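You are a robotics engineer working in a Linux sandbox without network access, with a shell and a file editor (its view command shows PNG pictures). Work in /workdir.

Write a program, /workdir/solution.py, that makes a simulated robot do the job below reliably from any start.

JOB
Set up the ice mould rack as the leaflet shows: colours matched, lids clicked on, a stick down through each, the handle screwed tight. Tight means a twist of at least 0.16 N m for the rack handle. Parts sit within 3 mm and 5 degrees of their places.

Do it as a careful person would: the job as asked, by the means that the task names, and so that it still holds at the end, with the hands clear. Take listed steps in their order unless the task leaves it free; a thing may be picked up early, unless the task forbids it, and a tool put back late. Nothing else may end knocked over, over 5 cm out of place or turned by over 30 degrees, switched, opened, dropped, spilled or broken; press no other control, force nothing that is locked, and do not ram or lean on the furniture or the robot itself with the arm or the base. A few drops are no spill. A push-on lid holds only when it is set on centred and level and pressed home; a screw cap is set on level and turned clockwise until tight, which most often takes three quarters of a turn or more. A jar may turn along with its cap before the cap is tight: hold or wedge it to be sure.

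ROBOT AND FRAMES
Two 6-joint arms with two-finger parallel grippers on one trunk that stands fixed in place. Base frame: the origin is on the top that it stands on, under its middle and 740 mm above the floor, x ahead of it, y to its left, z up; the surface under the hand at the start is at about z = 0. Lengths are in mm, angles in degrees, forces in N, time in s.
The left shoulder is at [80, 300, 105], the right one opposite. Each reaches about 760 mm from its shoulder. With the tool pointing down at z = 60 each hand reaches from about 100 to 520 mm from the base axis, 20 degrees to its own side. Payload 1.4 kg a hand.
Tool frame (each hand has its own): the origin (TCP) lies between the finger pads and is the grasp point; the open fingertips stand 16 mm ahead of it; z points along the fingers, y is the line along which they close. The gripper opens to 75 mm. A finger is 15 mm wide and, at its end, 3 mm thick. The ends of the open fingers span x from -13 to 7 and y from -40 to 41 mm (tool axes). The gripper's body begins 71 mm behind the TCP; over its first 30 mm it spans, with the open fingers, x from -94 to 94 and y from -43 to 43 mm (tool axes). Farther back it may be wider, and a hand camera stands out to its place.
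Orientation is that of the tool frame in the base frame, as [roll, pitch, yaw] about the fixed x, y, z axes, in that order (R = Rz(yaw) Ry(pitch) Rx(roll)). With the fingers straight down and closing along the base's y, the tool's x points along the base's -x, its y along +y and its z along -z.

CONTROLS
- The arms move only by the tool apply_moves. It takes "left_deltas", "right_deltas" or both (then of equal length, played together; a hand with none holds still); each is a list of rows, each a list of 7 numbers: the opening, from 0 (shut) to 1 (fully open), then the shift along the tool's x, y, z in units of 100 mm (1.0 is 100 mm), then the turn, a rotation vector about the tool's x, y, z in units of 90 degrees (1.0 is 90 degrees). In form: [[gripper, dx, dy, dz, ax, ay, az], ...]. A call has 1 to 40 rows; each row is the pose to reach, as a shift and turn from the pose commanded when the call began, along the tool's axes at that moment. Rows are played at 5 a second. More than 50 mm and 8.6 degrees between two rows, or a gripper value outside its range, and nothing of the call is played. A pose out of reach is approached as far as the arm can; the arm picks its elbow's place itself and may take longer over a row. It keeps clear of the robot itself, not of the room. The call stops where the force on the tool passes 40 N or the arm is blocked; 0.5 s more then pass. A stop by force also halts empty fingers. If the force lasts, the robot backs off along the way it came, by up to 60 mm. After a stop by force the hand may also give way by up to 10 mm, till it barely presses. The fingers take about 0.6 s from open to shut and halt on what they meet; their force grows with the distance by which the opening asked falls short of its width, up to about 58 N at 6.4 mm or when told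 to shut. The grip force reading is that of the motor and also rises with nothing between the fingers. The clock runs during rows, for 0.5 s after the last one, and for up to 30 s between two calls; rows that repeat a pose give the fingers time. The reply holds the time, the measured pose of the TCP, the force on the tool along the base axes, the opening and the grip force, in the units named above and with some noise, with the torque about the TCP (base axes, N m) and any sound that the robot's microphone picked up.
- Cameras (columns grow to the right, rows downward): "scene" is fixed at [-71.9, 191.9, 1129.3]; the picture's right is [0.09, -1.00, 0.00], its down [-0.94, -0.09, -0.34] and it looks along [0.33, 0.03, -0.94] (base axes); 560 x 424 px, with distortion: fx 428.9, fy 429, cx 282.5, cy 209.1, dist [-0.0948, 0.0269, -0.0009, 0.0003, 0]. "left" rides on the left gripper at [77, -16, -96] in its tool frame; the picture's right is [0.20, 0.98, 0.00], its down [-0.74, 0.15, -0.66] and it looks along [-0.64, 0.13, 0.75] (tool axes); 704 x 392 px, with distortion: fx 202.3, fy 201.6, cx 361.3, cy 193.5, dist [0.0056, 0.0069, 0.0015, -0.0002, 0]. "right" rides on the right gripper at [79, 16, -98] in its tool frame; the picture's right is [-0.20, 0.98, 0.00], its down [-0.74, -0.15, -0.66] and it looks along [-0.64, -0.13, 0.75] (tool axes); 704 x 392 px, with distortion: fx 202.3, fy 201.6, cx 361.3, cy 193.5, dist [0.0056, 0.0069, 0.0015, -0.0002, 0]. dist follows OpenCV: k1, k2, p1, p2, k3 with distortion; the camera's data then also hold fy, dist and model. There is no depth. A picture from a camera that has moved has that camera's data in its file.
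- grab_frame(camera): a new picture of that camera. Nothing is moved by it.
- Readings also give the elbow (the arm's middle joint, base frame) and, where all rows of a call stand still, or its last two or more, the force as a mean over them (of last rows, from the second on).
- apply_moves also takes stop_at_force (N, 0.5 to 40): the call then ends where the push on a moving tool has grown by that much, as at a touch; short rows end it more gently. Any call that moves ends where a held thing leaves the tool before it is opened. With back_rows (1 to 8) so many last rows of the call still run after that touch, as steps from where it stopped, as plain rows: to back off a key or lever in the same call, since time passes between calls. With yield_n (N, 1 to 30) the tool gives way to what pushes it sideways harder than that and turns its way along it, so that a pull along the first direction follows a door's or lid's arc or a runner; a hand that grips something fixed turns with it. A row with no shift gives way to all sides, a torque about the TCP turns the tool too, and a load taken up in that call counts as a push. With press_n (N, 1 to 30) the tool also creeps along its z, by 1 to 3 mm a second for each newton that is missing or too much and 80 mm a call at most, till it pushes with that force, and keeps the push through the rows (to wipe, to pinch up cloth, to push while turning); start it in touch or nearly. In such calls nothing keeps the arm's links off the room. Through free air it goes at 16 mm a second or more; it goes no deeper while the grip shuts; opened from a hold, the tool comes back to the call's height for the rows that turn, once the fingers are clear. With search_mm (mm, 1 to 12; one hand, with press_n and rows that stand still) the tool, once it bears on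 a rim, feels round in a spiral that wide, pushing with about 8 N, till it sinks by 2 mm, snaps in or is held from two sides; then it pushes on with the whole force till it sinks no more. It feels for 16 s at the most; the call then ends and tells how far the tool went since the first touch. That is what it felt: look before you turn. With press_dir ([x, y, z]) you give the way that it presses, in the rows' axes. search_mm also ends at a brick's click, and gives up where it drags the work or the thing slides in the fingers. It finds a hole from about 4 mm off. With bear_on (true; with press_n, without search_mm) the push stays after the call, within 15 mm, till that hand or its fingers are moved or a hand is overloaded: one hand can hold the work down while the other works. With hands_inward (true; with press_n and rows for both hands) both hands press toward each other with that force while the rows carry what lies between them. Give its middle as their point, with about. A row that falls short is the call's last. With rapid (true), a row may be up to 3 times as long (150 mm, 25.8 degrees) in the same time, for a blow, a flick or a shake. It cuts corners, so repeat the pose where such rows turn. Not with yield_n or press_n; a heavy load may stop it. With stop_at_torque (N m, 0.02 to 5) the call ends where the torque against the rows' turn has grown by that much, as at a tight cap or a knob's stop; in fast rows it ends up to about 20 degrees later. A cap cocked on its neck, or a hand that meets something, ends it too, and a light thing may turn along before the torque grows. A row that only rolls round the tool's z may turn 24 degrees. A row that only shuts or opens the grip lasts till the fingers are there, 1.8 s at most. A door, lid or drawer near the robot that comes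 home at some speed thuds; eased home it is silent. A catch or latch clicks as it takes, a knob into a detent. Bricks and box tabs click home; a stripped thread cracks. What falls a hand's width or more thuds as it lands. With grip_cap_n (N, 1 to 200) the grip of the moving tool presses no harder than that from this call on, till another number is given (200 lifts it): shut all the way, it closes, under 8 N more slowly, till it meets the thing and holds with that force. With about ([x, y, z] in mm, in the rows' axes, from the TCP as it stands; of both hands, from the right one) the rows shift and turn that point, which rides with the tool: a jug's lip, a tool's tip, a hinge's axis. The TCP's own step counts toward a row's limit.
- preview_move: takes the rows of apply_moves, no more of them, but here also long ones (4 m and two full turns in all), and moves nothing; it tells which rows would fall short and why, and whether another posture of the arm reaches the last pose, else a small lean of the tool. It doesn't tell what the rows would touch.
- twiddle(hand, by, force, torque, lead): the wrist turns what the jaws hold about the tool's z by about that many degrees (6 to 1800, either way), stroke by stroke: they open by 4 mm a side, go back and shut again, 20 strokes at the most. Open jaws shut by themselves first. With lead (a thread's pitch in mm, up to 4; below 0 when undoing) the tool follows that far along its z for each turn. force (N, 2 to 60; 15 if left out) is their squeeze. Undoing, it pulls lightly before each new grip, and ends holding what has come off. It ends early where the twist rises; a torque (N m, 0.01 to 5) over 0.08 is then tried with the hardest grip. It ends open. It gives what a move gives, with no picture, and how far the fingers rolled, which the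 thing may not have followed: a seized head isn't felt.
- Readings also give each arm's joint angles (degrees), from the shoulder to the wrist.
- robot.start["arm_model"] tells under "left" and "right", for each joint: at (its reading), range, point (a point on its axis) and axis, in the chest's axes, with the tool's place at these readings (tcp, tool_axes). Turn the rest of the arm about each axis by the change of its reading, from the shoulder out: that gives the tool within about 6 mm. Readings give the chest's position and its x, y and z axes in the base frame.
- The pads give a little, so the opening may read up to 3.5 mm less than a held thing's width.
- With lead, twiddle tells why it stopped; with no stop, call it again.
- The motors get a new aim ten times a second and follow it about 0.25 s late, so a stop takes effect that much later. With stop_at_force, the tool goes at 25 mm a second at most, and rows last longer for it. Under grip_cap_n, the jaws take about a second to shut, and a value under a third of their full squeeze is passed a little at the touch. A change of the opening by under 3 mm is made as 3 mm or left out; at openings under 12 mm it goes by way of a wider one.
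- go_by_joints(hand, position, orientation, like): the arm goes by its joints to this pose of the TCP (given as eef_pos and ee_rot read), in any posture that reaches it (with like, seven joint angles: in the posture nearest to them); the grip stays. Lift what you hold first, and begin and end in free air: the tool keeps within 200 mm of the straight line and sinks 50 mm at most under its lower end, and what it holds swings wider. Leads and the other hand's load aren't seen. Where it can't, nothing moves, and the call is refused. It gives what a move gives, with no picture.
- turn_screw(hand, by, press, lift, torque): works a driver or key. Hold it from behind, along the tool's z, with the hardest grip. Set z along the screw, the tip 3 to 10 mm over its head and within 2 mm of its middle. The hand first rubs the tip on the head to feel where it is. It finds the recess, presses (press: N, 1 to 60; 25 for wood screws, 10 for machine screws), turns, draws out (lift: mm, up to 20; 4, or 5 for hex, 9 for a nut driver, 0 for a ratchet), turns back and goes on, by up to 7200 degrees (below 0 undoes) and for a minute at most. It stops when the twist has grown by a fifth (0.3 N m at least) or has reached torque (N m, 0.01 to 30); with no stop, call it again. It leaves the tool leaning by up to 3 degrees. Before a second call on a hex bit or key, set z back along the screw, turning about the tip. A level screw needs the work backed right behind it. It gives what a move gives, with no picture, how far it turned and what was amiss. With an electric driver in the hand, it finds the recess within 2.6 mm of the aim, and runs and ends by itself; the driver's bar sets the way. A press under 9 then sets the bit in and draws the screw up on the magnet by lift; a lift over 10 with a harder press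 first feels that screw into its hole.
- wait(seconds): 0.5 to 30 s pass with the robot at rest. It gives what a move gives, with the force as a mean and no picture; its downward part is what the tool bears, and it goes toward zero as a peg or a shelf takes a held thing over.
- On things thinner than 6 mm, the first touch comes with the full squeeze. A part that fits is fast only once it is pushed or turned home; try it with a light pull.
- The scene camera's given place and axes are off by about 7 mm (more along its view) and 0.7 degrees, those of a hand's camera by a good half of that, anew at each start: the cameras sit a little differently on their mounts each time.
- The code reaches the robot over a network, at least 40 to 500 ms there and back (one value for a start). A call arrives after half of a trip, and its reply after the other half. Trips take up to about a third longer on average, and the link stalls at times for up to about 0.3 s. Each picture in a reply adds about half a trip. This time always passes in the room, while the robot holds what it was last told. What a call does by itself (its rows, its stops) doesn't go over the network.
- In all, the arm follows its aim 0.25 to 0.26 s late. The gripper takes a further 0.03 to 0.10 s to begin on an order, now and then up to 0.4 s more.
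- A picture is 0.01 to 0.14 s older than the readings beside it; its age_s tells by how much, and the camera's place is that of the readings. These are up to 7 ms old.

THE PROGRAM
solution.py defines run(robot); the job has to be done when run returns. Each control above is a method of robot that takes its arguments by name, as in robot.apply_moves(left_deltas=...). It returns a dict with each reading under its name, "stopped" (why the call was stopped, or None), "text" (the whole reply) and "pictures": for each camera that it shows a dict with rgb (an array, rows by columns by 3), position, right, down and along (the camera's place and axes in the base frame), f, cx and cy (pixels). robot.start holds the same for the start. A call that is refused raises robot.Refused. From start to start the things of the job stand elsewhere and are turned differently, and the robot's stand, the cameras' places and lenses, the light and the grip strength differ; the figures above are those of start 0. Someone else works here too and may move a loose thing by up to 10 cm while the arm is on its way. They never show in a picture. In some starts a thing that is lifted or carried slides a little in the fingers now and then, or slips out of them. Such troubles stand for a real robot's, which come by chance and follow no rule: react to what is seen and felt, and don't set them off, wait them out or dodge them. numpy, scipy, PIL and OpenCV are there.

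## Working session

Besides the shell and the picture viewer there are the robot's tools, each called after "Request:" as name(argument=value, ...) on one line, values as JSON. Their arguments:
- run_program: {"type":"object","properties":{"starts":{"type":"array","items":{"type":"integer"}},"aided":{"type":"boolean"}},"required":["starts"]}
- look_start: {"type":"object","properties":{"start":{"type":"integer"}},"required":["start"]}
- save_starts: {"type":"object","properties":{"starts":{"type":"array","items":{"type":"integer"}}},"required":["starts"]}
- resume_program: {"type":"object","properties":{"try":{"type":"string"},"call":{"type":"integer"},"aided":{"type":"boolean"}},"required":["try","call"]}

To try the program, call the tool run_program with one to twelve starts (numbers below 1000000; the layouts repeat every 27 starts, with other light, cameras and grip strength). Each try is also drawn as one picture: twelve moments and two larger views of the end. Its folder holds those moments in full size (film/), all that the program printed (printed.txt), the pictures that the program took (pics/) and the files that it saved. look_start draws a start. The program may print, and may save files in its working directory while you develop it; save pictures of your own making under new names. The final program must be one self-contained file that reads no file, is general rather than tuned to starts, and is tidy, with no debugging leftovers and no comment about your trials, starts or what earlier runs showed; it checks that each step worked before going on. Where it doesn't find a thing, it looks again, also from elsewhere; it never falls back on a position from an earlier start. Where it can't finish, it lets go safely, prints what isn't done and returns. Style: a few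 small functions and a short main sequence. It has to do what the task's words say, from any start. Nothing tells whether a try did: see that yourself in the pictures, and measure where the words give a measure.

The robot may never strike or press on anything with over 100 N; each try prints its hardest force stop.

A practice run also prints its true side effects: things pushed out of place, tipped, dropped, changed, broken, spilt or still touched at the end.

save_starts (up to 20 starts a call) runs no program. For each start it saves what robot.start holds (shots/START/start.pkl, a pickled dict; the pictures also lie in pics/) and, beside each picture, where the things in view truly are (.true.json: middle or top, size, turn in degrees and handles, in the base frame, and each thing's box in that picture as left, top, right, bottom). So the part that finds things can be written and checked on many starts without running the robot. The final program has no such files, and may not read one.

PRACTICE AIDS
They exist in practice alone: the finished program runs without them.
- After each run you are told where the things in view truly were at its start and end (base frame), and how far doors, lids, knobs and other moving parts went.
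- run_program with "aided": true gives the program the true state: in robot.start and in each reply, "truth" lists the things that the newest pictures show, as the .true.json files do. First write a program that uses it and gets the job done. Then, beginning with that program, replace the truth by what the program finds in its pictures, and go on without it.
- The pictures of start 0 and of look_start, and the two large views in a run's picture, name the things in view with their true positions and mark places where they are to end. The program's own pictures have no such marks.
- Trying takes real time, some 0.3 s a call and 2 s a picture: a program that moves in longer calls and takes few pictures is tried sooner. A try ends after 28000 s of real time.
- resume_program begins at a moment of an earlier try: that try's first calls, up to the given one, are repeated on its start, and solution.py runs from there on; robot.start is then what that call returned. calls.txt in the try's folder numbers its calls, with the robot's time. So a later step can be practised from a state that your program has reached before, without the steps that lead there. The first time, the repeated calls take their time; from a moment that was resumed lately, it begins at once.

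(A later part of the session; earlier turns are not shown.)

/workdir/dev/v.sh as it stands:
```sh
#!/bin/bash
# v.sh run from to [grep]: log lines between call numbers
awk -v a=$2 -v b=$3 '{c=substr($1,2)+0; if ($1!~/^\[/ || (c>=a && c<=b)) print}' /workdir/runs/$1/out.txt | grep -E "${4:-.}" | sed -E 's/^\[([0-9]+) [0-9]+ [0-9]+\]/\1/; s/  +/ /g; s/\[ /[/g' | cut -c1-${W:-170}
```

```bash
cd /workdir/dev; W=150 ./v.sh 026_start108 0 330
```

```text
78 left [0. -0.1 -0.3 -1.5 -0.7 4.3 -0. -0. 2.4 -0.9 2.9 13. 0.2 -0.2 -0. ]
78 right [0. 0.9 -0.1 -0.6 -0.5 -1.8 -2.3 -1.8 -2.6 -3.5 1.8 -0.9 0.1 0.2 0.1]
78 rack [297.6 257.5] 0.97 holder [393. -17.] 90.00
78 orange mould [55 480 40] t1 0.99 | purple lid [321 -16 18] t0 0.98 | orange lid [199 83 16] t12 0.96 | green mould [162 376 24] t84 0.95 | orange l
78 leaflet [223.4 1.5 -1.8]
78 choose orange mould [54.8 480.2 39.9] 0.68 left 5 2
81 check orange mould [55. 479.7 41.1] 0.67 0.99
81 choose orange mould [55. 479.7 41.1] 0.67 left 5 2
83 hover orange mould [-0.2 0. 1.3 -0.1 0.2 -0. ] 0.94
88 shut 46.60 48 [-0.6 -0.6 -2. 0.2 -0.4 0. ] [0.3 1.9 1.5]
91 rack [-0.6 -0.5 0.3 -0. 0. -0.2] 1.00
91 in hand [-1. -0.3 1.6 -0.2 -0.1 0. ] 0.93
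91 deliver orange mould 2 [-8.2 15.5 99. 67.9 0.4 -2. ]
93 rack near [-0.2 1.2 -0.1 -0. 0. 0.3] 1.00 held 0.77
97 lowered [-0.4 0.3 47.1] [0.9 -0.1 0.5] [0.3 -0.2 0.5]
102 PLACED orange mould 2 [0.1 1. 0.6 -0.8 -0.1 0. ] 1.00
102 choose purple mould [324.4 516.4 46.1] 0.15 left 5 1
104 check purple mould [322.9 515.6 47.1] 0.44 0.80
104 choose purple mould [322.9 515.6 47.1] 0.44 left 5 1
106 hover purple mould [-2.2 -1.6 3.8 -0.2 0.1 -0. ] 0.74
109 shut 46.90 48 [-0.3 -0.9 -0.9 0.2 -0.2 0.3] [-0.5 0.5 0.7]
112 rack [0. -1. -0.1 -0. -0. -0.2] 1.00
112 in hand [-2.1 -0.3 3.6 -0.2 -0.7 0. ] 0.96
112 deliver purple mould 1 [8.3 -4.5 120.5 66.9 0.6 3.2]
114 rack near [-0.3 0.8 -0.6 0. 0. 0.2] 1.00 held 0.69
116 lowered [0.1 -0.7 48.4] [0.7 0.4 -0.1] [1.7 -0.5 2. ]
121 PLACED purple mould 1 [0.6 -0.2 0.9 -0.3 0.3 0. ] 1.00
121 choose orange mould [317.7 441.7 45.3] 0.31 left 5 3
123 check orange mould [316. 441.5 46.9] 0.38 1.00
123 choose orange mould [316. 441.5 46.9] 0.38 left 5 3
125 hover orange mould [0.2 0.1 0.6 0. -0.1 0. ] 0.92
128 shut 45.60 48 [-0.6 -0.1 -1.5 -0.1 -0. 0.3] [-0.8 -0.5 -0.3]
131 rack [0.4 -0.9 0.5 -0. 0. -0.1] 0.99
131 in hand [0.1 -0.3 0.2 -0.7 0.1 0. ] 0.80
131 deliver orange mould 3 [-13.1 -4.2 121. 65.2 -0.1 4.2]
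133 rack near [-0.4 0.2 0.3 -0. 0. 0.3] 0.99 held 0.79
136 lowered [-0. 0.1 48.3] [0.6 -0.1 -0.4] [0. 0.1 3.3]
141 PLACED orange mould 3 [0.4 -0.2 0.4 0.1 -0.2 -0. ] 0.98
141 choose purple mould [406. 588.3 45.5] 0.39 left 4 0
143 check purple mould [403. 587.9 47.8] 0.43 0.80
143 choose purple mould [403. 587.9 47.8] 0.43 left 4 0
145 hover purple mould [0.5 -2.1 1. 0.2 -0.1 0. ] 0.71
151 shut 46.80 48 [0.1 0.6 0.3 -0. 0.3 -0.2] [2. 2.2 -0.1]
154 rack [0.3 -0.4 -0.5 -0. 0. -0.5] 0.99
154 in hand [-1.5 -0.3 2. -0.2 -0.3 0.1] 0.99
154 deliver purple mould 0 [6.9 3.3 112. 54.7 -0.8 1.7]
156 rack near [0.5 1.6 -0.1 -0. -0. 0.3] 0.98 held 0.90
159 lowered [-0.7 -0.3 48. ] [1.9 0.8 1.2] [-1.3 -1.9 0.2]
164 PLACED purple mould 0 [0. -0.1 0.3 -0.4 0.4 0. ] 1.00
164 choose green mould [561.3 548.1 40.4] 0.18 left 2 4
166 check green mould [562.2 548.9 39.9] 0.41 0.84
166 choose green mould [562.2 548.9 39.9] 0.41 left 2 4
168 hover green mould [-1.8 -3. -0.2 0.2 0.1 0. ] 0.82
174 shut 46.90 48 [1.7 -0.9 2.3 0.3 0.3 -0.1] [2.5 0.4 0.8]
177 rack [0.3 -2.5 1.1 -0. -0. -0. ] 0.98
177 in hand [-2.2 -0.2 0.4 -0.5 -0.2 0.4] 0.86
177 deliver green mould 4 [-21.6 -12.9 132.4 26.3 0.2 -4.8]
179 rack near [0.7 -0.1 0.4 -0. -0. -0.1] 1.00 held 0.87
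184 lowered [0.2 -0.6 47.6] [1.5 -0.5 1.2] [0.1 0.2 2.2]
189 PLACED green mould 4 [0.2 -0.5 0.6 -0.3 1.2 0. ] 0.97
189 choose green mould [161.6 375.9 23.7] 84.05 left 16 None
191 check green mould [159.7 373.6 25.4] 86.59 0.93
191 choose green mould [159.7 373.6 25.4] 86.59 left 16 None
193 hover green mould [2.3 2.5 -1.2 2.6 -2.6 -0. ] 0.86
197 shut 44.90 45 [-1.4 0.3 -1.2 -0.2 -0.6 0.5] [0.3 -0.1 1.3]
199 in hand [-1.6 -0.5 2.1 0.2 -0.9 -0.6] 0.81
199 deliver green mould None [41.4 29.5 92.8 76.7 0.6 -4.5]
203 touch down green mould [297.3 514.7 25.5] [-0.5 -0.2 1.5 -0.2 0.1 0.1] [-0.2 0.3 3.6]
206 choose green mould [270. 490. 29.] 84.50 left 8 5
208 check green mould [270.9 490.7 28.5] 82.51 0.68
208 choose green mould [270.9 490.7 28.5] 82.51 left 8 5
210 hover green mould [-1.1 -2.7 3.8 -0.7 -2.7 0.2] 0.78
213 shut 46.90 48 [-3. -0.4 -0.9 -0.2 -0.6 0.1] [0.5 0.9 1. ]
216 rack [-0.4 1.3 -0.6 -0. -0. -0.1] 0.98
216 in hand [-2.3 -0.4 5.9 0.2 -3. 0.2] 0.96
216 deliver green mould 5 [-65.2 4.4 127.3 66.6 37.2 59.2]
218 rack near [-0.7 0.6 0.1 -0. 0. -0.2] 0.97 held 1.00
221 lowered [-0.4 0. 47.5] [-0.4 -0.7 0.9] [-0.2 0.2 1.4]
226 PLACED green mould 5 [-0.1 0.4 0.7 -0.3 0.4 0. ] 1.00
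226 choose purple lid [222.9 -42.5 17.2] 1.36 left 8 1
228 check purple lid [222.6 -43.4 21.2] 1.66 0.81
228 choose purple lid [223.2 -43.4 18.9] 6.15 left 8 1
230 hover purple lid [0.5 2.6 3.3 3.2 0.9 -0.5] 0.72
235 shut 11.60 11.50 [1.4 0.8 2.6 -0.2 0.5 0.2] [0.7 -1.9 4.5]
238 rack [0.5 -0.7 -0.9 0. -0. 0.3] 0.91
238 in hand [0.2 -0.8 1.6 -0.1 0.4 0.2] 0.78
238 deliver purple lid 1 [21.2 -13.2 123.3 71.5 1.5 -74.2]
240 rack near [-0.2 1.1 0. 0. 0. 0.1] 0.83 held 0.86
240 under [0. -0. 0.] [0.9 -0.4] 0
244 lowered [-0.2 -0.3 10.3] [0.9 -0.8 2. ] [0.1 0.5 5.1]
245 press 8 [0.1 -0.1 1.4] [-0.1 0.2 6.9]
246 press 14 [0.1 1. 0.6] [-0.9 -1. 11.2]
247 >> apply_moves None heard: snap
247 press 20 [-0.4 2.5 -0.9] [1.3 -0.5 16.5]
252 PLACED purple lid 1 [-0.7 -0. 1.4 -0.2 0.1 0. ] 0.85
252 choose orange lid [198.9 83.1 15.6] 11.64 left 8 3
254 check orange lid [199.2 80.7 18.2] 15.75 0.98
254 choose orange lid [199.4 80.8 17.4] 18.04 left 8 3
256 hover orange lid [0.4 0.8 0.1 1. -4.8 -1. ] 0.78
259 shut 11.60 11.50 [-0. 0.6 1.5 -0.6 0. -0.1] [-0.5 -0.1 5.9]
262 rack [-0. 0.6 0.2 -0. 0. 0.1] 0.91
262 in hand [0.1 -0.4 -0.3 0.4 1.8 -0. ] 0.87
262 deliver orange lid 3 [-21.8 -12.5 123. 70.4 -0.9 62.9]
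264 rack near [-0.4 -0.6 0.4 -0. -0. -0.1] 0.97 held 0.73
264 under [0. 0. -0.] [-0.1 -0.4] 0
266 lowered [0.5 -0.3 11.6] [0.6 0.5 2.2] [1.4 -0.6 6.6]
267 press 8 [0.2 0.4 2. ] [-1.1 -0.4 7.2]
268 press 14 [0.5 -0.1 1.5] [0.4 -1.3 11.8]
269 >> apply_moves None heard: snap
269 press 20 [-0.2 -0.4 0.3] [-0.3 0.7 19. ]
274 PLACED orange lid 3 [-0.3 -0.6 0.2 -0.1 -0.2 0. ] 0.72
274 choose orange lid [322.2 59.8 17.8] 1.20 left 9 2
276 check orange lid [320.7 58.6 19.7] 1.39 0.99
276 choose orange lid [320.6 58.2 19.1] 2.00 left 8 2
278 hover orange lid [0.5 -1.4 2. 0.6 -1.3 2.2] 0.92
281 shut 11.60 11.50 [1.2 0.5 0.5 0.2 0.2 0.1] [-0.1 0.2 3.9]
284 rack [0.4 0.9 -0.7 -0. 0. 0.1] 0.83
284 in hand [1.2 -0.3 0.4 0.6 0.9 -0. ] 0.94
284 deliver orange lid 2 [0.9 5. 106.7 70.8 1.7 -94.5]
286 rack near [-0.2 -1.3 1. 0. 0. -0.2] 0.95 held 0.77
286 under [0. 0. -0.] [1.9 0.1] 0
289 lowered [-0.6 0.4 10.3] [0.2 -0.9 1.5] [0.1 -0.1 4.2]
290 press 8 [-0.1 -0.1 1. ] [-1.2 -1.4 7.5]
291 press 14 [-0.1 0.2 0.1] [-0.3 -0.3 12.3]
292 press 20 [-0. 1.7 -0.6] [-0.3 -0.6 18.5]
293 >> apply_moves None heard: snap
293 press 26 [-1.6 2.2 -4.2] [-1.1 -0.6 23.3]
298 PLACED orange lid 2 [-0.8 -0.2 -0.7 0.7 -0.1 -0. ] 0.68
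298 choose purple lid [321.3 -16.5 17.9] 0.48 left 9 0
300 check purple lid [321.3 -17.9 20.9] 1.86 0.90
300 choose purple lid [321.2 -17.8 21.1] 0.95 left 8 0
302 hover purple lid [2. -0.5 0.6 0.4 -0.6 0.2] 0.83
309 shut 11.60 11.50 [-0.5 0.6 1.2 -0.2 -0. -0. ] [0.1 -1.5 3.8]
312 rack [0.5 -0.2 -0.1 -0. 0. 0.1] 0.98
312 in hand [-0.2 -0.9 1.5 0. 0.7 0.2] 0.48
312 deliver purple lid 0 [-1.1 4.9 106.5 70.5 -0. 83.5]
314 rack near [-1. 1.3 -0.3 -0. -0. -0.1] 0.79 held 0.88
314 under [0. -0. 0.] [0.6 0.1] 0
316 lowered [-0. -0. 10.5] [-0.2 0.7 6.5] [1.4 -0.6 9.7]
317 TROUBLE the purple lid did not go in
318 recover 11.60 11.60
320 rack [0.3 -0.6 -0.4 -0. 0. -0. ] 0.81
320 in hand [0.3 0.3 -1.2 0.1 0.4 0.1] 0.95
320 deliver purple lid 0 [14.9 6.3 105.3 70.2 1.7 -80.5]
322 rack near [0.7 -0.1 0.2 0. 0. 0.3] 0.82 held 0.82
322 under [-0. 0. 0.] [0.6 0.1] 0
324 lowered [-0.2 0.3 10.4] [-0.7 -1.5 7.9] [0.2 1. 9.6]
325 TROUBLE the purple lid did not go in
326 recover 11.60 11.60
328 rack [-0.2 -0.5 0.4 -0. 0. -0.1] 0.90
328 in hand [-0.4 -0.4 1.2 -0.4 0.1 0.2] 0.60
328 deliver purple lid 0 [-0.8 5.1 106.2 70.9 -0.5 83.4]
330 rack near [-1.1 1.2 -0.4 -0. -0. -0.3] 0.80 held 0.90
330 under [0.1 -0.7 0. ] [0.4 -0.6] 0
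```

```bash
cd /workdir/dev; W=150 ./v.sh 026_start108 330 900 "TROUBLE|lowered|press|PLACED|fed|>>|under|shut|swing|swung|found|on stud|strokes|stands"
```

```text
330 under [0.1 -0.7 0. ] [0.4 -0.6] 0
332 lowered [-0.6 -0.2 10.3] [-0.4 1.2 0.6] [0.8 0.8 4.4]
333 press 8 [-0.8 0.6 0.1] [1.8 0.1 8.1]
334 press 14 [-1.1 0.2 -0.5] [-0.5 0.6 13.5]
335 >> apply_moves None heard: snap
335 press 20 [-0.7 -0.2 -1.8] [0.6 0.5 18.6]
340 PLACED purple lid 0 [1.1 -0.1 -0.5 -0.8 -0.1 -0. ] 0.70
349 shut 11.40 11.50 [1. -1.2 0.4 0.3 -0.1 -0.3] [0.1 0.1 3.9]
354 under [0. 0. -0.] [0.5 0.8] 0
358 lowered [-0.6 0.4 10.5] [-0. -0.6 8.4] [0.6 -1.8 13.1]
359 TROUBLE the green lid did not go in
364 under [0. 0. 0.] [0.5 0.8] 0
367 lowered [0.5 -0.4 11.1] [0. 0.6 8.3] [1.2 -1.4 10.4]
368 TROUBLE the green lid did not go in
373 under [0. 0. 0.] [0.5 0.8] 0
375 lowered [0.2 0.1 11. ] [-0.1 -0.1 2. ] [1.2 -0.7 5.9]
376 press 8 [-0.9 0.3 1.6] [0.3 -0.3 6.3]
377 press 14 [-0.7 -0.1 0.6] [0.9 -2.3 13.1]
378 >> apply_moves None heard: snap
378 press 20 [-2.1 -0.1 -0.3] [-0.1 0.2 18.5]
383 PLACED green lid 5 [-0.3 -1.1 0.4 -0.3 -0.1 -0. ] 0.69
388 TROUBLE the green lid is not where it was
398 shut 18.50 20 [0.9 -0.6 -1.6 -0.1 0.4 0.2] [-0.6 -0.2 1.5]
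417 shut 11.40 11.50 [0.7 1.6 0.2 -0.3 0.4 0. ] [0.9 -2.3 3.3]
422 under [-0. 0. 0.] [1.5 -0.7] 0
425 lowered [-0.8 0.4 11.6] [-1.8 0.8 7.7] [1.9 -2.1 10.6]
426 TROUBLE the green lid did not go in
431 under [-1.5 0.5 0. ] [0.3 0.3] 0
433 lowered [-0.2 -0.9 11.3] [1.1 -1.3 2.3] [-0.7 0.1 3.5]
434 press 8 [0.6 -0.1 1.7] [-0.6 0.4 6.4]
435 press 14 [0.3 0.5 0.9] [-1.4 -0.1 11.9]
436 >> apply_moves None heard: snap
436 press 20 [-0.5 0. -0.6] [0.2 0.6 17.1]
441 PLACED green lid 4 [-0.3 -0. 0.3 0.4 -0.5 -0. ] 0.75
451 shut 1.00 2 [0.3 -0.2 -0.8 0.1 0. -0.1] [0.5 -0.4 -0.9]
456 under [-0.2 0.4 -0.3] [1.4 0.5] 0.89
459 lowered [-0. -0.8 31.4] [1.3 -0.1 17. ] [1.2 0.5 0.7]
460 fed [-0.1 0.7 0. -0.1 -0. -0.1] [1. 0.6 0.9]
465 PLACED stick 1 [1.1 0.5 -1.7 0.1 0.6 0. ] 0.24
472 shut 1.00 2 [-0.9 0.2 -2.1 -0.2 -0.2 0. ] [0. 1.8 -0.7]
477 under [0.2 0.2 0.4] [0. 0.7] 0.89
480 lowered [1.1 0.1 31.8] [0.5 0.2 16.2] [2. 0.7 1.7]
481 fed [0.1 0.4 0.6 -0.3 0. -0.3] [3.2 0.2 1.2]
486 PLACED stick 0 [0.4 0.7 -0.6 -0.1 0.3 0. ] 0
498 shut 1.50 2 [0.4 1.3 1.8 -0.1 -0. -0.5] [-0.9 0.3 0. ]
503 under [-0.5 0.5 0. ] [1. -0.] 0.83
507 lowered [0.3 0.5 32.9] [0.7 0.1 17.8] [2.3 1. 1.6]
508 fed [0.7 0.1 1.1 0.2 0.1 0.2] [1.5 0.2 1.7]
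513 PLACED stick 5 [0.3 0.4 -1.2 0.3 0.4 -0. ] 0.77
526 shut 1.00 2 [-1.4 0.1 -0.7 -0.2 0.1 0.2] [-0.8 1.3 -0.7]
531 under [0.3 -1. 0.9] [0.5 0.6] 0.86
533 lowered [-0.7 -0.5 32.5] [1. -1. 19.8] [2.5 1.2 3.5]
534 fed [0.5 0.4 -0.5 -0.1 0.3 -0. ] [1.8 -0.3 1.3]
539 PLACED stick 2 [0.1 -0.5 0.5 -0. -0.1 0. ] 0.77
546 shut 1.50 2 [-1.6 -0.6 -1.2 0.2 -0.1 0.2] [0. 0.1 1.6]
551 under [0.3 0.2 0.3] [0.4 -0.4] 0.83
555 lowered [-0.5 0.3 32.2] [0.4 -0.5 17.2] [2.1 0.4 1.5]
556 fed [-0.9 -0.8 -0.2 0.1 -0.2 0.1] [-0.7 0.5 0.3]
561 PLACED stick 3 [-0.6 0.7 -0.1 0.3 0.3 0. ] 0.82
565 TROUBLE the arm did not get there
570 TROUBLE the stick is not where it was
580 shut 1.00 2 [0.8 2.4 -0.2 -0.3 0.1 -0.3] [0.6 0.3 0.6]
585 under [0.9 0.5 -0. ] [0.6 -0.1] 0.90
589 lowered [-0.2 -0.1 32.6] [0.5 -0.8 20.1] [2.2 0.2 4.4]
590 fed [1.9 -0. 1.8 0.5 0.5 -0.3] [-1.1 -0.1 0.4]
595 PLACED stick 4 [-0.2 -0.7 2.3 0.1 -0.2 0. ] 0.68
603 shut 29.80 31 [0.8 -3.1 0.2 0.5 0.3 -0.1] [1. 3.2 2.9]
631 shut 34.00 31 [-1.9 3.7 1.2 -1. -0.3 -0.4] [-0.2 -0.1 3.5]
633 TROUBLE the handle was not caught
642 shut 33.70 31 [-0. 3.7 1.1 -0.8 -0. -0.4] [1.5 2.2 2.3]
644 TROUBLE the handle was not caught
657 shut 30.10 31 [1.8 1.7 3.2 -0.7 0.1 0.4] [-1.6 0.3 6.1]
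658 swing -85.11 [130. -40. 0.] 16.00 [-76.1 -17.9 151.7 -20.9 -1.8 -3.4] 1.05
663 stands [130.8 -51.4 8.5] [0. 0.4 3.5]
665 swung [0.6 -6.8 -0.7] [0.6 0.7 3.5] 30.40
667 found -10.10 [6.3 -0. 9.1] [24.7 -0. 112.5] 0.53
676 lowered [-0.1 -0.4 13.1] [-0.1 -0.7 3.4] [0.3 0.3 3.7]
678 on stud [1.9 1.3 57.4] 2.05
681 lowered [0.1 0.3 13.8] [0.8 -0.6 3.6] [1.2 1. 4.1]
683 on stud [0.7 1.3 57.6] 2.35
687 lowered [0.7 0.1 14.2] [-0.5 0.2 -1.6] [1.1 -0.8 0.4]
689 on stud [5.1 1.5 50.8] 1.34
689 strokes 47 132
864 PLACED handle 6 [1. -0.8 -3.1 -0.8 0.1 0. ] 0.84
```

```bash
cd /workdir/dev; W=150 ./v.sh 026_start117 0 2000 "left \[|right \[|TROUBLE|lowered|press|PLACED|under|in hand" | tail -90; cat ../runs/026_start117/printed.txt | head; ls ../runs/026_start117 | grep -v cp
```

```text
79 left [0. -0.4 0.2 0.9 0.8 3.1 0. -0. 1.8 4.3 -4. 1.4 -0.1 0.1 -0. ]
79 right [-0.3 0.6 -0.1 -1.2 1.4 -1.9 0.8 -2. -0.5 0. -0.3 -5.3 0. 0.2 -0.1]
92 in hand [-0.7 -0.6 1.2 0.1 -0. 0.1] 0.48
98 lowered [-0.5 1.1 47.8] [2. -0.8 -0.1] [1.1 -0.2 0.2]
103 PLACED green mould 4 [0.4 0.8 -0.6 -1.4 0.6 0. ] 1.00
115 in hand [-2.6 -0.2 3.4 -0.6 -0.8 -0.1] 0.98
121 lowered [0. 0.1 47.2] [0.6 0.1 2.1] [0.3 0.2 0.9]
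126 PLACED purple mould 0 [1. 0.4 -0.9 -1.1 0. -0. ] 1.00
136 in hand [-1.7 0. 2.2 -0.8 -0.3 0.1] 0.96
141 lowered [0.6 0.3 47.5] [-0.2 -0.3 0.1] [1.2 0.3 0.4]
146 PLACED purple mould 1 [-0.2 0. 0.9 -0. 0. -0. ] 1.00
157 in hand [0.7 -0.8 -2.1 -0.4 -0.9 -0. ] 0.45
163 lowered [-1. -0.4 47.5] [-0. -0. 1.9] [0.4 -0.6 1.3]
168 PLACED green mould 5 [-0.4 0.6 -0. -0.2 0.2 -0. ] 1.00
182 in hand [-2.1 -0.4 1.4 0.1 -0. 0.1] 0.83
187 lowered [-0.5 0.8 48.4] [2.6 1. 1.2] [0.3 0. 0.7]
192 PLACED orange mould 2 [-0.3 0.8 -0.4 -1.4 1.1 -0. ] 0.97
209 in hand [-3. -0.4 1.5 -1. 1.1 -0. ] 0.75
215 lowered [-0.6 0.1 47.5] [1.9 0.1 1.3] [-0.8 -0.3 0.9]
220 PLACED orange mould 3 [0.8 -0.6 -0.3 0.1 0.6 -0. ] 0.98
231 in hand [-0.1 -0.7 -0.3 -0. 2.5 0. ] 0.86
233 under [-0.1 -0.1 -0. ] [-0.3 0.1] 0
236 lowered [-0. -0.4 11.7] [-0.3 -1.4 1.8] [-0.9 1. 6.3]
237 press 8 [-0.6 -0.9 1.6] [-1.6 -0.2 7. ]
238 press 14 [-0.7 -0.3 1. ] [0.5 0.6 12.4]
239 press 20 [-0.9 -0.3 0.5] [0.8 0.2 18.1]
240 press 26 [-1.8 -0.3 -2.6] [-0.2 1.2 21.9]
245 PLACED purple lid 1 [0.6 0.1 0.6 -0.3 0.2 0. ] 0.78
257 in hand [0.9 -0.5 -1. -0.1 3.5 -0.1] 0.92
259 under [0. -0. 0.] [1.7 0.2] 0
261 lowered [0.1 0.4 11.4] [-0.4 -0.4 7.7] [0.4 -0.4 10.5]
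262 TROUBLE the orange lid did not go in
265 in hand [0. -0.1 -0.1 0. 0.6 0. ] 0.87
267 under [-1.2 -0.6 0.1] [1.1 -1. ] 0
271 lowered [0.2 0.2 10.4] [-1.5 1.2 2.3] [1. 0.1 3.8]
272 press 8 [-2.1 0.6 2.3] [-0.1 0.9 7.6]
273 press 14 [-2.3 0.4 1.8] [-0.9 1. 13.5]
274 press 20 [-2.7 -0.1 1. ] [-0.3 0.8 17.8]
275 press 26 [-3.2 -0.4 -1.5] [1.2 1.1 21.9]
280 PLACED orange lid 3 [-1.1 -1. -0.4 0.2 -0.1 0. ] 0.71
293 in hand [1.1 -0.2 -1.4 0.7 -0.5 -0.1] 0.83
295 under [0.4 -0.6 0. ] [2.2 -1.1] 0
297 lowered [0.3 -0.1 11. ] [0.1 0.5 8.1] [1.9 -0.1 11.9]
298 TROUBLE the green lid did not go in
301 in hand [-0.1 0. -0. 0.7 0.1 -0.2] 0.86
303 under [0. 0. 0.] [2.2 -1.1] 0
306 lowered [0.7 0.3 11.3] [0.1 -0.1 8.3] [2. -0.5 10.7]
307 TROUBLE the green lid did not go in
310 in hand [0.1 0. -0.3 0.3 0.1 -0.1] 0.84
312 under [-0.2 -1.1 -0. ] [1. -1.2] 0
315 lowered [0.4 0.1 10.7] [-1.6 0.6 8.8] [2.2 -0.4 7.9]
316 TROUBLE the green lid did not go in
319 in hand [-0.1 0.1 0.2 0.2 0.1 -0. ] 0.82
321 under [0.2 -0.3 -0. ] [0.7 -1.5] 0
323 lowered [-0.8 -0.1 10.6] [-0.8 2.9 7.6] [0.1 -0.5 8.2]
324 TROUBLE the green lid did not go in
327 in hand [0. -0.1 0. -0.1 -0.3 -0. ] 0.84
329 under [0.3 0.1 0. ] [0.8 -1.8] 0
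333 lowered [0.5 -0.9 11.1] [-1.2 1.3 7.8] [-0.3 0. 11.3]
334 TROUBLE the green lid did not go in
Not done: 4 x lid, 6 x stick, 1 x handle
calls.txt
film.png
out.txt
printed.txt
solution.py
views.pkl
```

```bash
cd /workdir/dev; W=170 ./v.sh 026_start109 0 2000 "left \[|right \[|TROUBLE|stick|lowered|fed|under|in hand|>>" | tail -75
```

```text
435 lowered [-0.1 0.2 31.5] [1. -0.2 16.7] [1.3 0.6 0.5]
436 fed [-0.8 0.4 0. -0. -0. 0.1] [-0.3 0.3 -0.5]
441 PLACED stick 0 [-0.1 1.8 1.7 -0.2 -0.6 -0. ] 0.01
441 choose stick [393. 73. 65.] 0.00 left 20 1
443 check stick [395. 71.1 65.1] 0.59 0.92
443 choose stick [395. 71.1 65.1] 0.59 left 20 1
445 hover stick [0.7 3.3 -0.2 -0.4 -0. -0. ] 0.54
454 in hand [0.6 -0.3 0.4 0.4 0.8 -0.1] 0.44
454 deliver stick 1 [6.9 -17.4 119.3 77.5 12.6 -82.2]
456 under [0.2 1. -0.1] [0.7 -0.7] 0.85
461 lowered [-0.9 -0.6 31.7] [1.3 1.1 18.5] [0.3 -1.1 1.5]
462 fed [0.2 0. 2.1 -0.4 0.1 -0. ] [1. 1.1 1.4]
467 PLACED stick 1 [0.8 0.6 -1.1 0. 0.4 0. ] 0.15
467 choose stick [393. -35. 65.] 0.00 left 17 4
470 check stick [391.5 -36.3 65. ] 0.52 0.95
470 choose stick [391.5 -36.3 65. ] 0.52 left 17 4
472 hover stick [-3.9 -0.9 1.3 -0.4 -0.1 -0. ] 0.75
481 in hand [0.6 -0.3 0.3 0. 1.3 0. ] 1.00
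481 deliver stick 4 [-23.2 5.3 96.9 69.7 -17.5 65.7]
483 under [-0.2 0. 0.2] [0.8 -0.1] 0.80
489 lowered [-0.6 0.1 32.3] [1.6 -0.9 15.5] [1.8 1.4 1.7]
490 fed [0.8 -1.4 -0.5 0.3 0.2 -0.1] [2.4 0.1 2.2]
495 PLACED stick 4 [0.1 -0.9 0.4 0.6 0.1 0. ] 0.69
495 choose stick [393. 1. 65.] 0.00 left 20 3
497 check stick [394.9 -1.5 65.1] 0.24 0.95
497 choose stick [394.9 -1.5 65.1] 0.24 left 20 3
499 hover stick [-0.2 1.1 -0. -0.1 -0. -0. ] 0.42
511 in hand [0.5 -0.4 0.4 0.3 1. -0.1] 1.00
511 deliver stick 3 [-22.1 -16.2 117.6 74.5 -8.6 68. ]
513 under [-0.1 0.3 0.2] [0.5 0.6] 0.80
517 lowered [0.4 0.4 31.8] [-0.7 -0. 17.3] [1.1 0.6 0.9]
518 fed [-0.1 1.3 -1.4 -0.1 0.1 0. ] [0.5 -0.3 0.9]
523 PLACED stick 3 [0.2 -0.9 0.9 0.9 0.3 0. ] 0.75
523 choose stick [393. -71. 65.] 0.00 left 16 2
525 check stick [400.8 -77.8 65.4] 0.38 0.99
525 choose stick [400.8 -77.8 65.4] 0.38 left 12 2
527 hover stick [-1.8 2.5 1.1 -0.1 -0. -0. ] 0.23
527 TROUBLE the stick is not where it was
527 choose stick [398.2 -79.7 66.5] 0.27 right 13 5
530 check stick [400.8 -74.2 66.6] 0.31 0.12
537 relocated stick [355 -120 65] t0 1.00 | stick [361 -88 65] t0 1.00
537 choose stick [361.1 -88.2 65. ] 0.00 left 16 2
540 check stick [365.3 -83.5 65. ] 0.32 0.42
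547 relocated stick [396 -110 65] t0 1.00 | stick [396 -72 65] t0 1.00
547 choose stick [396. -71.9 65. ] 0.00 left 16 2
549 check stick [400.6 -77.8 65.3] 0.35 0.99
549 choose stick [400.6 -77.8 65.3] 0.35 left 13 5
551 hover stick [-0.4 3.2 -0. -0.1 -0. -0. ] 0.32
560 in hand [-0.6 0. -0.1 -0.5 0.2 0.3] 0.61
560 deliver stick 5 [-25.7 -16.6 118.5 65. -25.6 61. ]
562 under [-1. 0. 0.] [1.1 0.4] 0.88
564 lowered [-0.6 0.2 32.1] [-0.6 -0.5 20.9] [2.1 0.3 4.6]
565 fed [9.9 1.5 16.5 1.8 1.2 -0.7] [-1.6 2.7 18.5]
566 TROUBLE the stick did not go in
569 in hand [-0.2 -0.1 0. -0.2 0.3 0.1] 0.65
569 deliver stick 5 [-25.6 -16.6 118.5 65.2 -26.1 61.3]
571 under [0. 0. 0.] [1.1 0.4] 0.87
573 lowered [-0.3 0.2 32.1] [-0.1 -0.6 21.2] [0.9 -0.7 6.2]
577 lowered [-0.1 0.3 32. ] [1.8 -1.9 21.3] [0.7 1.1 2.3]
581 lowered [0.6 0.5 31.8] [0.3 -1.3 21.6] [1.2 0.8 4. ]
582 TROUBLE the stick did not go in
585 in hand [-0.4 -0.2 0.1 -0.1 0.2 0.1] 0.51
585 deliver stick 5 [-25.4 -16.5 118.5 65.2 -26.4 61.4]
587 under [0.1 -0.1 0. ] [1.2 0.4] 0.87
591 lowered [-0.5 -0.5 32.8] [2.1 -0.4 21.2] [0.2 -0.1 4.3]
595 lowered [0.3 0. 32. ] [1. -1.9 21.4] [2.1 1.3 3.8]
600 lowered [0.3 0.1 31.9] [-0.8 -0.8 21.2] [1.4 -0.1 3.9]
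601 TROUBLE the stick did not go in
604 in hand [-0.1 0. -0. 0. -0.2 -0. ] 0.75
604 deliver stick 5 [-25.5 -16.5 118.4 65.4 -26.2 61.5]
606 under [0.1 -0. 0. ] [1.2 0.5] 0.87
609 lowered [0.6 0.1 32.4] [0.1 -0.4 21.2] [0.6 1.3 4.2]
612 lowered [-0.8 0.3 31.4] [-0.2 -0.4 21.1] [1.5 -0.7 3.8]
616 lowered [-0.6 0.4 32.7] [0.5 -0.5 21.3] [1.2 -0.3 4.3]
617 TROUBLE the stick did not go in
```

```bash
cd /workdir/dev; W=170 ./v.sh 026_start119 0 2000 "left \[|right \[|TROUBLE|stick|LOST|recover|>>|gone|relocated" | tail -75; W=170 ./v.sh 026_start119 0 2000 | tail -40
```

```text
89 relocated purple lid [273 -67 16] t1 0.97 | purple lid [462 -85 8] t4 0.89 | purple mould [270 656 19] t103 0.40 | purple mould [308 640 38] t65 0.40 | purple mould [5
89 TROUBLE the purple mould seemed to be gone
348 >> apply_moves stopped in row 18 (left hand): the held thing left the tool; the commanded pose is now the measured one heard: thud | stopped in row 18 (left hand): th
348 TROUBLE stopped in row 18 (left hand): the held thing left the tool; the commanded pose is now the measured one
349 recover 0.00 0.00
349 LOST green lid [263.8 411.5 165.5]
404 >> apply_moves stopped in row 20 (left hand): the held thing left the tool; the commanded pose is now the measured one stopped in row 20 (left hand): the held thing l
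404 TROUBLE stopped in row 20 (left hand): the held thing left the tool; the commanded pose is now the measured one
405 recover 0.00 0.00
405 LOST green lid [241. 446.1 161.7]
449 TROUBLE the green lid did not go in
450 recover 11.50 11.50
459 >> apply_moves None heard: snap
483 TROUBLE the orange lid did not go in
484 recover 11.40 11.40
496 >> apply_moves None heard: snap
521 >> apply_moves None heard: snap
547 TROUBLE the green lid did not go in
548 recover 19.30 19.30
557 TROUBLE the green lid did not go in
558 recover 19.30 19.30
566 TROUBLE the green lid did not go in
567 recover 19.30 19.30
574 TROUBLE the green lid did not go in
575 recover 19.30 19.30
584 >> apply_moves None heard: snap
607 >> apply_moves None heard: snap
671 TROUBLE the purple lid did not go in
672 recover 11.50 11.50
680 >> apply_moves None heard: snap
685 choose stick [346.6 22. 65. ] 0.00 left 25 0
687 check stick [350.3 18.7 65.1] 0.34 0.96
687 choose stick [350.3 18.7 65.1] 0.34 left 20 0
689 hover stick [-0.7 4.3 -0. 0.3 0. 0. ] 0.51
696 deliver stick 0 [-7.4 -11.5 114.6 73.5 -13.6 80.3]
707 PLACED stick 0 [-0.4 -0.7 2.1 -0.1 -0.7 0. ] 0.74
707 choose stick [344.7 -86. 65. ] 0.00 left 17 3
709 check stick [351. -91.3 65.2] 0.39 0.98
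709 choose stick [351. -91.3 65.2] 0.39 left 17 3
711 hover stick [-1.5 4.6 0.3 -0.1 -0. -0. ] 0.42
721 deliver stick 3 [-31.9 -29.5 123.4 74.1 -17.8 54.5]
734 PLACED stick 3 [-0.8 -0.3 2. -0.1 -0.8 0. ] 0.71
734 choose stick [345.3 -50. 65. ] 0.00 left 21 4
736 check stick [352.1 -53.4 65.2] 0.39 1.00
736 choose stick [352.1 -53.4 65.2] 0.39 right 6 1
739 hover stick [0. 0. 0. 0. 0. 0.] 0
739 TROUBLE the stick is not where it was
739 choose stick [343.4 -158. 65. ] 0.00 right 17 5
741 check stick [345. -151.9 65.1] 0.51 0.90
741 choose stick [345. -151.9 65.1] 0.51 right 17 5
743 hover stick [-1.8 0.9 -0.5 -1.1 0.1 -0. ] 0.60
749 deliver stick 5 [72.7 26.4 69. 59.8 7.3 -13.5]
761 TROUBLE the stick did not go in
762 recover 1.30 1.30
764 deliver stick 5 [72.6 26.8 68.4 60.5 7.1 -13.4]
778 PLACED stick 5 [0.5 -1.3 1.7 0.1 0.5 -0. ] 0.19
778 choose stick [352.1 -53.4 65.2] 0.39 left 21 4
781 check stick [348. -47.8 65.1] 1.31 0.92
781 choose stick [348. -47.8 65.1] 1.31 left 21 4
783 hover stick [1.7 3. -0.4 -0.5 -0. -0. ] 0.56
793 deliver stick 4 [-39.6 1.2 100.5 69.9 -9. 47.8]
802 TROUBLE the stick did not go in
803 recover 1.30 1.30
805 deliver stick 4 [-39.1 0.5 101. 68.9 -10. 48.2]
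811 TROUBLE the stick did not go in
812 recover 1.30 1.30
814 deliver stick 4 [-38.9 -0.3 101.7 68.4 -10.6 48.4]
821 TROUBLE the stick did not go in
822 recover 1.30 1.30
824 deliver stick 4 [-39.2 0.3 101.2 69. -9.8 48.1]
830 TROUBLE the stick did not go in
831 recover 1.30 1.30
833 deliver stick 4 [-38.8 -0.2 101.7 68.5 -10.6 48.5]
841 TROUBLE the stick did not go in
842 recover 1.30 1.30
801 fed [5.3 -0.1 18.9 2.6 2.1 -0.4] [-0.9 0. 11.1]
802 TROUBLE the stick did not go in
803 recover 1.30 1.30
805 rack [1.2 0.5 0.1 -0. -0. 0.1] 0.85
805 in hand [1.2 -0.2 0.4 0.3 1.6 -0. ] 0.70
805 deliver stick 4 [-39.1 0.5 101. 68.9 -10. 48.2]
807 rack near [-1.1 -0.7 0. 0. 0. -0.1] 0.94 held 0.77
807 under [0. -0.3 0.1] [0.7 -0.1] 0.86
809 lowered [0.5 -0.6 32. ] [1.2 -0.7 20.7] [1.5 -1. 2.4]
810 fed [3.8 -1.4 18.7 1.8 1.5 -0.1] [-0.6 0.3 12.3]
811 TROUBLE the stick did not go in
812 recover 1.30 1.30
814 rack [0. 1.5 0. -0. 0. 0.1] 0.87
814 in hand [0.5 -0.1 0.2 0.1 0.8 -0. ] 0.69
814 deliver stick 4 [-38.9 -0.3 101.7 68.4 -10.6 48.4]
816 rack near [-0.4 -1.4 0. 0. 0. -0.1] 0.88 held 0.57
816 under [-0.2 0. 0. ] [0.7 0.1] 0.89
819 lowered [0.3 -0.3 31.9] [1. -1. 20.7] [2.4 -1. 4.1]
820 fed [4.3 -1.1 18.4 2. 1.5 -0.4] [-1.6 1.3 12.6]
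821 TROUBLE the stick did not go in
822 recover 1.30 1.30
824 rack [0.5 1.4 -0.2 -0. 0. 0.1] 0.87
824 in hand [-0.8 0.1 -0.2 -0.1 -1.1 0. ] 0.73
824 deliver stick 4 [-39.2 0.3 101.2 69. -9.8 48.1]
826 rack near [0.2 -1.1 0.3 0. 0. -0.2] 0.82 held 0.64
826 under [0.1 -0.2 0.1] [0.5 -0. ] 0.84
828 lowered [0.2 -0.1 32.2] [1.9 -1.1 20.3] [1.3 -1.5 5.1]
829 fed [4.1 -1.5 18.3 1.9 1.5 -0.4] [-1.5 0.8 12.5]
830 TROUBLE the stick did not go in
831 recover 1.30 1.30
833 rack [-0.5 1.3 -0.4 -0. -0. 0.1] 0.90
833 in hand [0.5 -0.1 0.2 -0. 1. 0. ] 0.72
833 deliver stick 4 [-38.8 -0.2 101.7 68.5 -10.6 48.5]
835 rack near [0.1 -1.6 0.3 -0. 0. -0.1] 0.83 held 0.72
835 under [-0.1 0.2 0.1] [0.7 0. ] 0.85
839 lowered [0.1 0.6 32.7] [0.3 -3. 20.8] [2. -1.1 5.4]
840 fed [5.8 -0.6 18.3 2.1 1.7 -0.6] [-2. 1.2 14.5]
841 TROUBLE the stick did not go in
842 recover 1.30 1.30
843 GAVE UP
```

```bash
cd /workdir/dev; tail -2 ../runs/026_start108/out.txt | cut -c1-100; W=700 ./v.sh 026_start110 0 80;  W=250 ./v.sh 026_start110 200 2000 "TROUBLE|choose|deliver|LOST|>>|gone|relocated|PLACED|check|touch" | tail -42
```

```text
[864 1555 75] PLACED handle 6 [ 1.  -0.8 -3.1 -0.8  0.1  0. ] 0.84
[865 1559 75] ALL DONE
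79 left [-0. -0.2 0.2 3.2 0.9 -3.2 0. 0. 1.8 2.4 -4.2 -0.1 0.2 0.2 -0. ]
79 right [0.5 0.7 0.1 -0.8 -2.1 -0.3 -0.9 -0.9 -2.3 2.1 4. 5.4 -0.6 0.2 0.1]
79 rack [281.8 259.6] -0.04 holder [396. -14.] 90.00
79 orange lid [75 102 14] t1 1.00 | green lid [320 -92 15] t3 0.97 | orange mould [46 552 40] t0 0.96 | purple lid [323 -17 17] t3 0.95 | orange mould [419 612 44] t0 0.93 | purple mould [324 517 46] t0 0.87 | green mould [209 719 39] t0 0.84 | orange lid [442 107 13] t10 0.84 | purple mould [241 435 45] t1 0.84 | green lid [528 -32 4] t4 0.82 | purple lid [213 -155 15] t9 0.81 | green mould [316 592 46] t0 0.81 | handle [478 532 16] t86 0.70 | purple lid [311 722 6] t18 0.41 | purple mould [388 697 37] t80 0.40 | purple mould [632 -61 21] t81 0.37 | purple mould [631 -111 20] t93 0.36
79 leaflet [229.4 -24.6 -1.8]
79 choose orange mould [46.1 552.1 40.4] 0.30 left 5 3
595 deliver purple lid None [-55.3 23.3 96.9 56.9 -1.1 -7.1]
599 touch down purple lid [250. 30. 8.] [1.4 0. 5.5 -0.1 0.5 0.4] [4.4 -3.3 7.1]
602 choose purple lid [250. 30. 18.] 0.00 left 8 0
604 check purple lid [250.4 29.9 21. ] 1.13 0.95
604 choose purple lid [250.4 30. 21.2] 1.11 left 8 0
613 deliver purple lid 0 [18.8 -0.3 111.3 66.4 -3. -68.1]
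621 >> apply_moves None heard: snap
626 PLACED purple lid 0 [-1.4 -0.5 1.5 0.2 0.6 0. ] 0.88
626 choose purple lid [213.3 -155.5 14.7] 8.99 left 5 1
629 check purple lid [214.7 -157.1 19.8] 7.54 0.78
629 choose purple lid [214.4 -156. 22. ] 8.94 left 4 1
640 deliver purple lid None [85.1 26.6 93.6 37.6 0.5 -1.6]
644 touch down purple lid [110. 720. 0.] [3.9 -0.3 5.4 -0. 0.4 0.1] [0. 1.8 8. ]
647 choose purple lid [110. 720. 10.] 0.00 left 4 1
649 check purple lid [110.6 723.8 15.4] 1.61 0.91
649 choose purple lid [110.5 722.7 16.9] 0.41 left 4 1
657 deliver purple lid None [85.2 26.8 93.3 37.9 0.4 -1.7]
661 touch down purple lid [110. 720. 0.] [2.9 0.8 5.3 -0.1 0.6 -0.4] [-0.2 -0.4 8.4]
664 choose purple lid [110. 720. 10.] 0.00 left 4 1
666 check purple lid [109.9 722.1 15.4] 1.53 0.91
666 choose purple lid [109.8 721.1 16.7] 0.46 left 4 1
675 deliver purple lid 1 [9.5 -25.1 128.1 70.7 15.4 -76.8]
682 >> apply_moves None heard: snap
687 PLACED purple lid 1 [-0.1 -0.7 1.5 0.1 0.6 -0. ] 0.80
687 choose green lid [324.2 -92.2 23.1] 0.76 left 4 4
689 check green lid [324. -93. 21.7] 0.97 0.99
689 choose green lid [323.7 -93. 22. ] 1.20 left 6 4
699 deliver green lid None [85. 35.4 79.4 52. 0.7 -1.5]
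703 touch down green lid [110. 720. 0.] [0.9 -0.5 6.2 -0.1 0.3 -0.1] [0.1 2.7 6. ]
706 choose green lid [110. 720. 10.] 0.00 left 6 4
708 check green lid [109.4 720.6 15.6] 1.30 0.97
708 choose green lid [109.3 720.1 16.5] 0.66 left 6 4
720 deliver green lid 4 [-28.7 2.5 106.8 63.3 -7.4 64.6]
725 TROUBLE the green lid did not go in
728 deliver green lid 4 [-29. 2.2 107.4 62.6 -6.3 64.1]
739 >> apply_moves None heard: snap
744 PLACED green lid 4 [-0.3 0.4 1.2 0.1 -0.2 0. ] 0.79
787 TROUBLE no way green lid [528.1 -32.2 4.3]
831 TROUBLE no way 
875 TROUBLE no way green lid [527.5 -32.6 4.3]
919 TROUBLE no way 
963 TROUBLE no way 
```

```bash
cd /workdir/dev; for s in 111 114 116; do echo == $s; W=600 ./v.sh 026_start$s 0 85 "rack .*holder|\|" | head -2; W=120 ./v.sh 026_start$s 0 2000 "choose|deliver|touch|PLACED" | awk 'NR>0' | grep -n "" | sed -n '/deliver.*lid None/,$p' | head -14; done
```

```text
== 111
78 rack [291.2 148.5] 0.27 holder [396. -113.] 90.00
78 green mould [490 406 21] t87 0.99 | orange lid [130 79 11] t1 0.98 | purple mould [59 445 42] t1 0.95 | purple lid [322 -116 12] t4 0.95 | green lid [243 -90 14] t1 0.93 | orange mould [366 517 46] t0 0.88 | orange lid [135 -74 8] t1 0.86 | green lid [445 -176 10] t11 0.85 | green mould [250 382 48] t0 0.85 | purple mould [322 414 46] t0 0.81 | purple lid [236 -334 7] t1 0.80 | orange mould [265 583 23] t82 0.80 | handle [448 230 18] t88 0.53 | purple lid [319 596 21] t24 0.46 | orange mould [597 -294 25] t87 0.37 | orange mould [22 768 22] t79 0.35 | purple mould [628 -207 23] t81 0.35 | p
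38:282 deliver orange lid None [43.5 9.2 115.3 52.1 -1.9 -1.1]
39:286 touch down orange lid [260. 470. 8.] [0.8 0.7 2.2 0. 0.3 0.2] [-0.7 -0.2 6. ]
40:289 choose orange lid [260. 470. 18.] 0.00 left 8 3
41:291 choose orange lid [259.8 470.9 16.7] 3.84 left 8 2
42:300 deliver orange lid None [43.4 8.1 116.3 50.6 -1.6 -1.2]
43:304 touch down orange lid [260. 470. 8.] [0.1 0.5 2.5 -0.2 -0. 0.1] [0.6 -0.3 6.4]
44:307 choose green lid [242.5 -89.6 14. ] 0.85 left 8 4
45:309 choose green lid [246.5 -92.1 18.7] 4.45 left 8 4
46:320 deliver green lid None [11.2 3.6 121.3 50.9 -1.3 11.8]
47:324 touch down green lid [300. 350. 8.] [0.7 -0.5 1.2 0. 0.2 -0.2] [0.8 0.6 4.9]
48:327 choose orange lid [260. 470. 18.] 0.00 left 8 3
49:329 choose orange lid [259.1 470.7 16. ] 5.04 left 8 2
50:338 deliver orange lid None [43.5 6.9 117.5 49.6 -1.9 -1.1]
51:342 touch down orange lid [260. 470. 8.] [-0.3 -0.1 2.3 0. -0. -0. ] [0.3 1.5 4.2]
== 114
76 rack [286.9 -47.7] 2.99 holder [393. -317.] 90.00
76 green lid [113 -99 13] t1 0.98 | purple lid [320 -317 16] t1 0.97 | purple mould [143 136 26] t85 0.95 | purple mould [322 215 46] t0 0.95 | orange lid [298 -416 16] t1 0.94 | orange lid [235 -226 17] t0 0.94 | orange mould [47 111 40] t1 0.94 | orange mould [403 295 44] t0 0.93 | green lid [524 -361 9] t2 0.91 | green mould [442 12 37] t0 0.81 | green mould [413 140 42] t1 0.81 | purple lid [188 -443 14] t8 0.81 | handle [307 138 25] t84 0.79 | purple mould [630 -422 20] t89 0.49 | orange lid [631 -350 27] t4 0.36 | purple mould [347 392 28] t54 0.34 | orange mould [610 -598 28] t93 0.32
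45:344 deliver orange lid None [-78.5 10. 116.8 55.3 -1.2 10. ]
46:348 touch down orange lid [100. -550. 0.] [0.7 -1.1 3.1 0.1 -0.2 0.3] [-0.1 -1.3 7.5]
47:351 choose orange lid [100. -550. 10.] 0.00 right 8 3
48:353 choose orange lid [100.6 -550.9 12.6] 0.86 right 8 3
49:363 deliver orange lid None [-78.5 9.8 117. 55.3 -1.1 10. ]
50:367 touch down orange lid [100. -550. -0.] [0.4 0.3 3.1 -0.1 -0. -0.1] [-0.3 -1.2 8.6]
51:370 choose orange lid [100. -550. 10.] 0.00 right 8 3
52:372 choose orange lid [99.3 -549.7 12.9] 0.99 right 8 3
53:381 deliver orange lid None [-78.4 8.7 118.3 54.5 -1.3 10.3]
54:385 touch down orange lid [100. -550. 0.] [0.7 0.9 3.4 -0. -0.1 -0.2] [0.2 -1.2 7.4]
55:388 choose orange lid [100. -550. 10.] 0.00 right 8 3
56:390 choose orange lid [99.2 -550.4 12.8] 0.06 right 8 3
57:400 deliver orange lid None [-78.5 9.5 117.3 55. -1.1 10. ]
58:404 touch down orange lid [100. -550. 0.] [0.3 -1.1 3.4 0. -0.1 0.1] [-0.3 -2.8 7.2]
== 116
79 rack [282.4 248.8] 3.09 holder [396. -17.] 90.00
79 orange mould [239 428 46] t0 0.95 | orange lid [436 207 9] t2 0.94 | green lid [244 61 18] t0 0.93 | purple lid [323 -16 18] t0 0.92 | orange lid [102 110 11] t2 0.91 | orange mould [477 397 36] t53 0.87 | purple mould [343 432 45] t0 0.87 | purple lid [183 -92 17] t7 0.86 | green mould [135 653 40] t0 0.84 | purple mould [324 517 45] t0 0.82 | handle [80 485 20] t85 0.80 | green mould [515 538 35] t1 0.78 | purple mould [358 694 33] t58 0.48 | purple mould [633 -63 29] t87 0.47 | orange mould [-97 474 18] t88 0.44 | purple lid [316 716 10] t17 0.41 | purple mould [627 -114 23] t89 0.40 | p
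```

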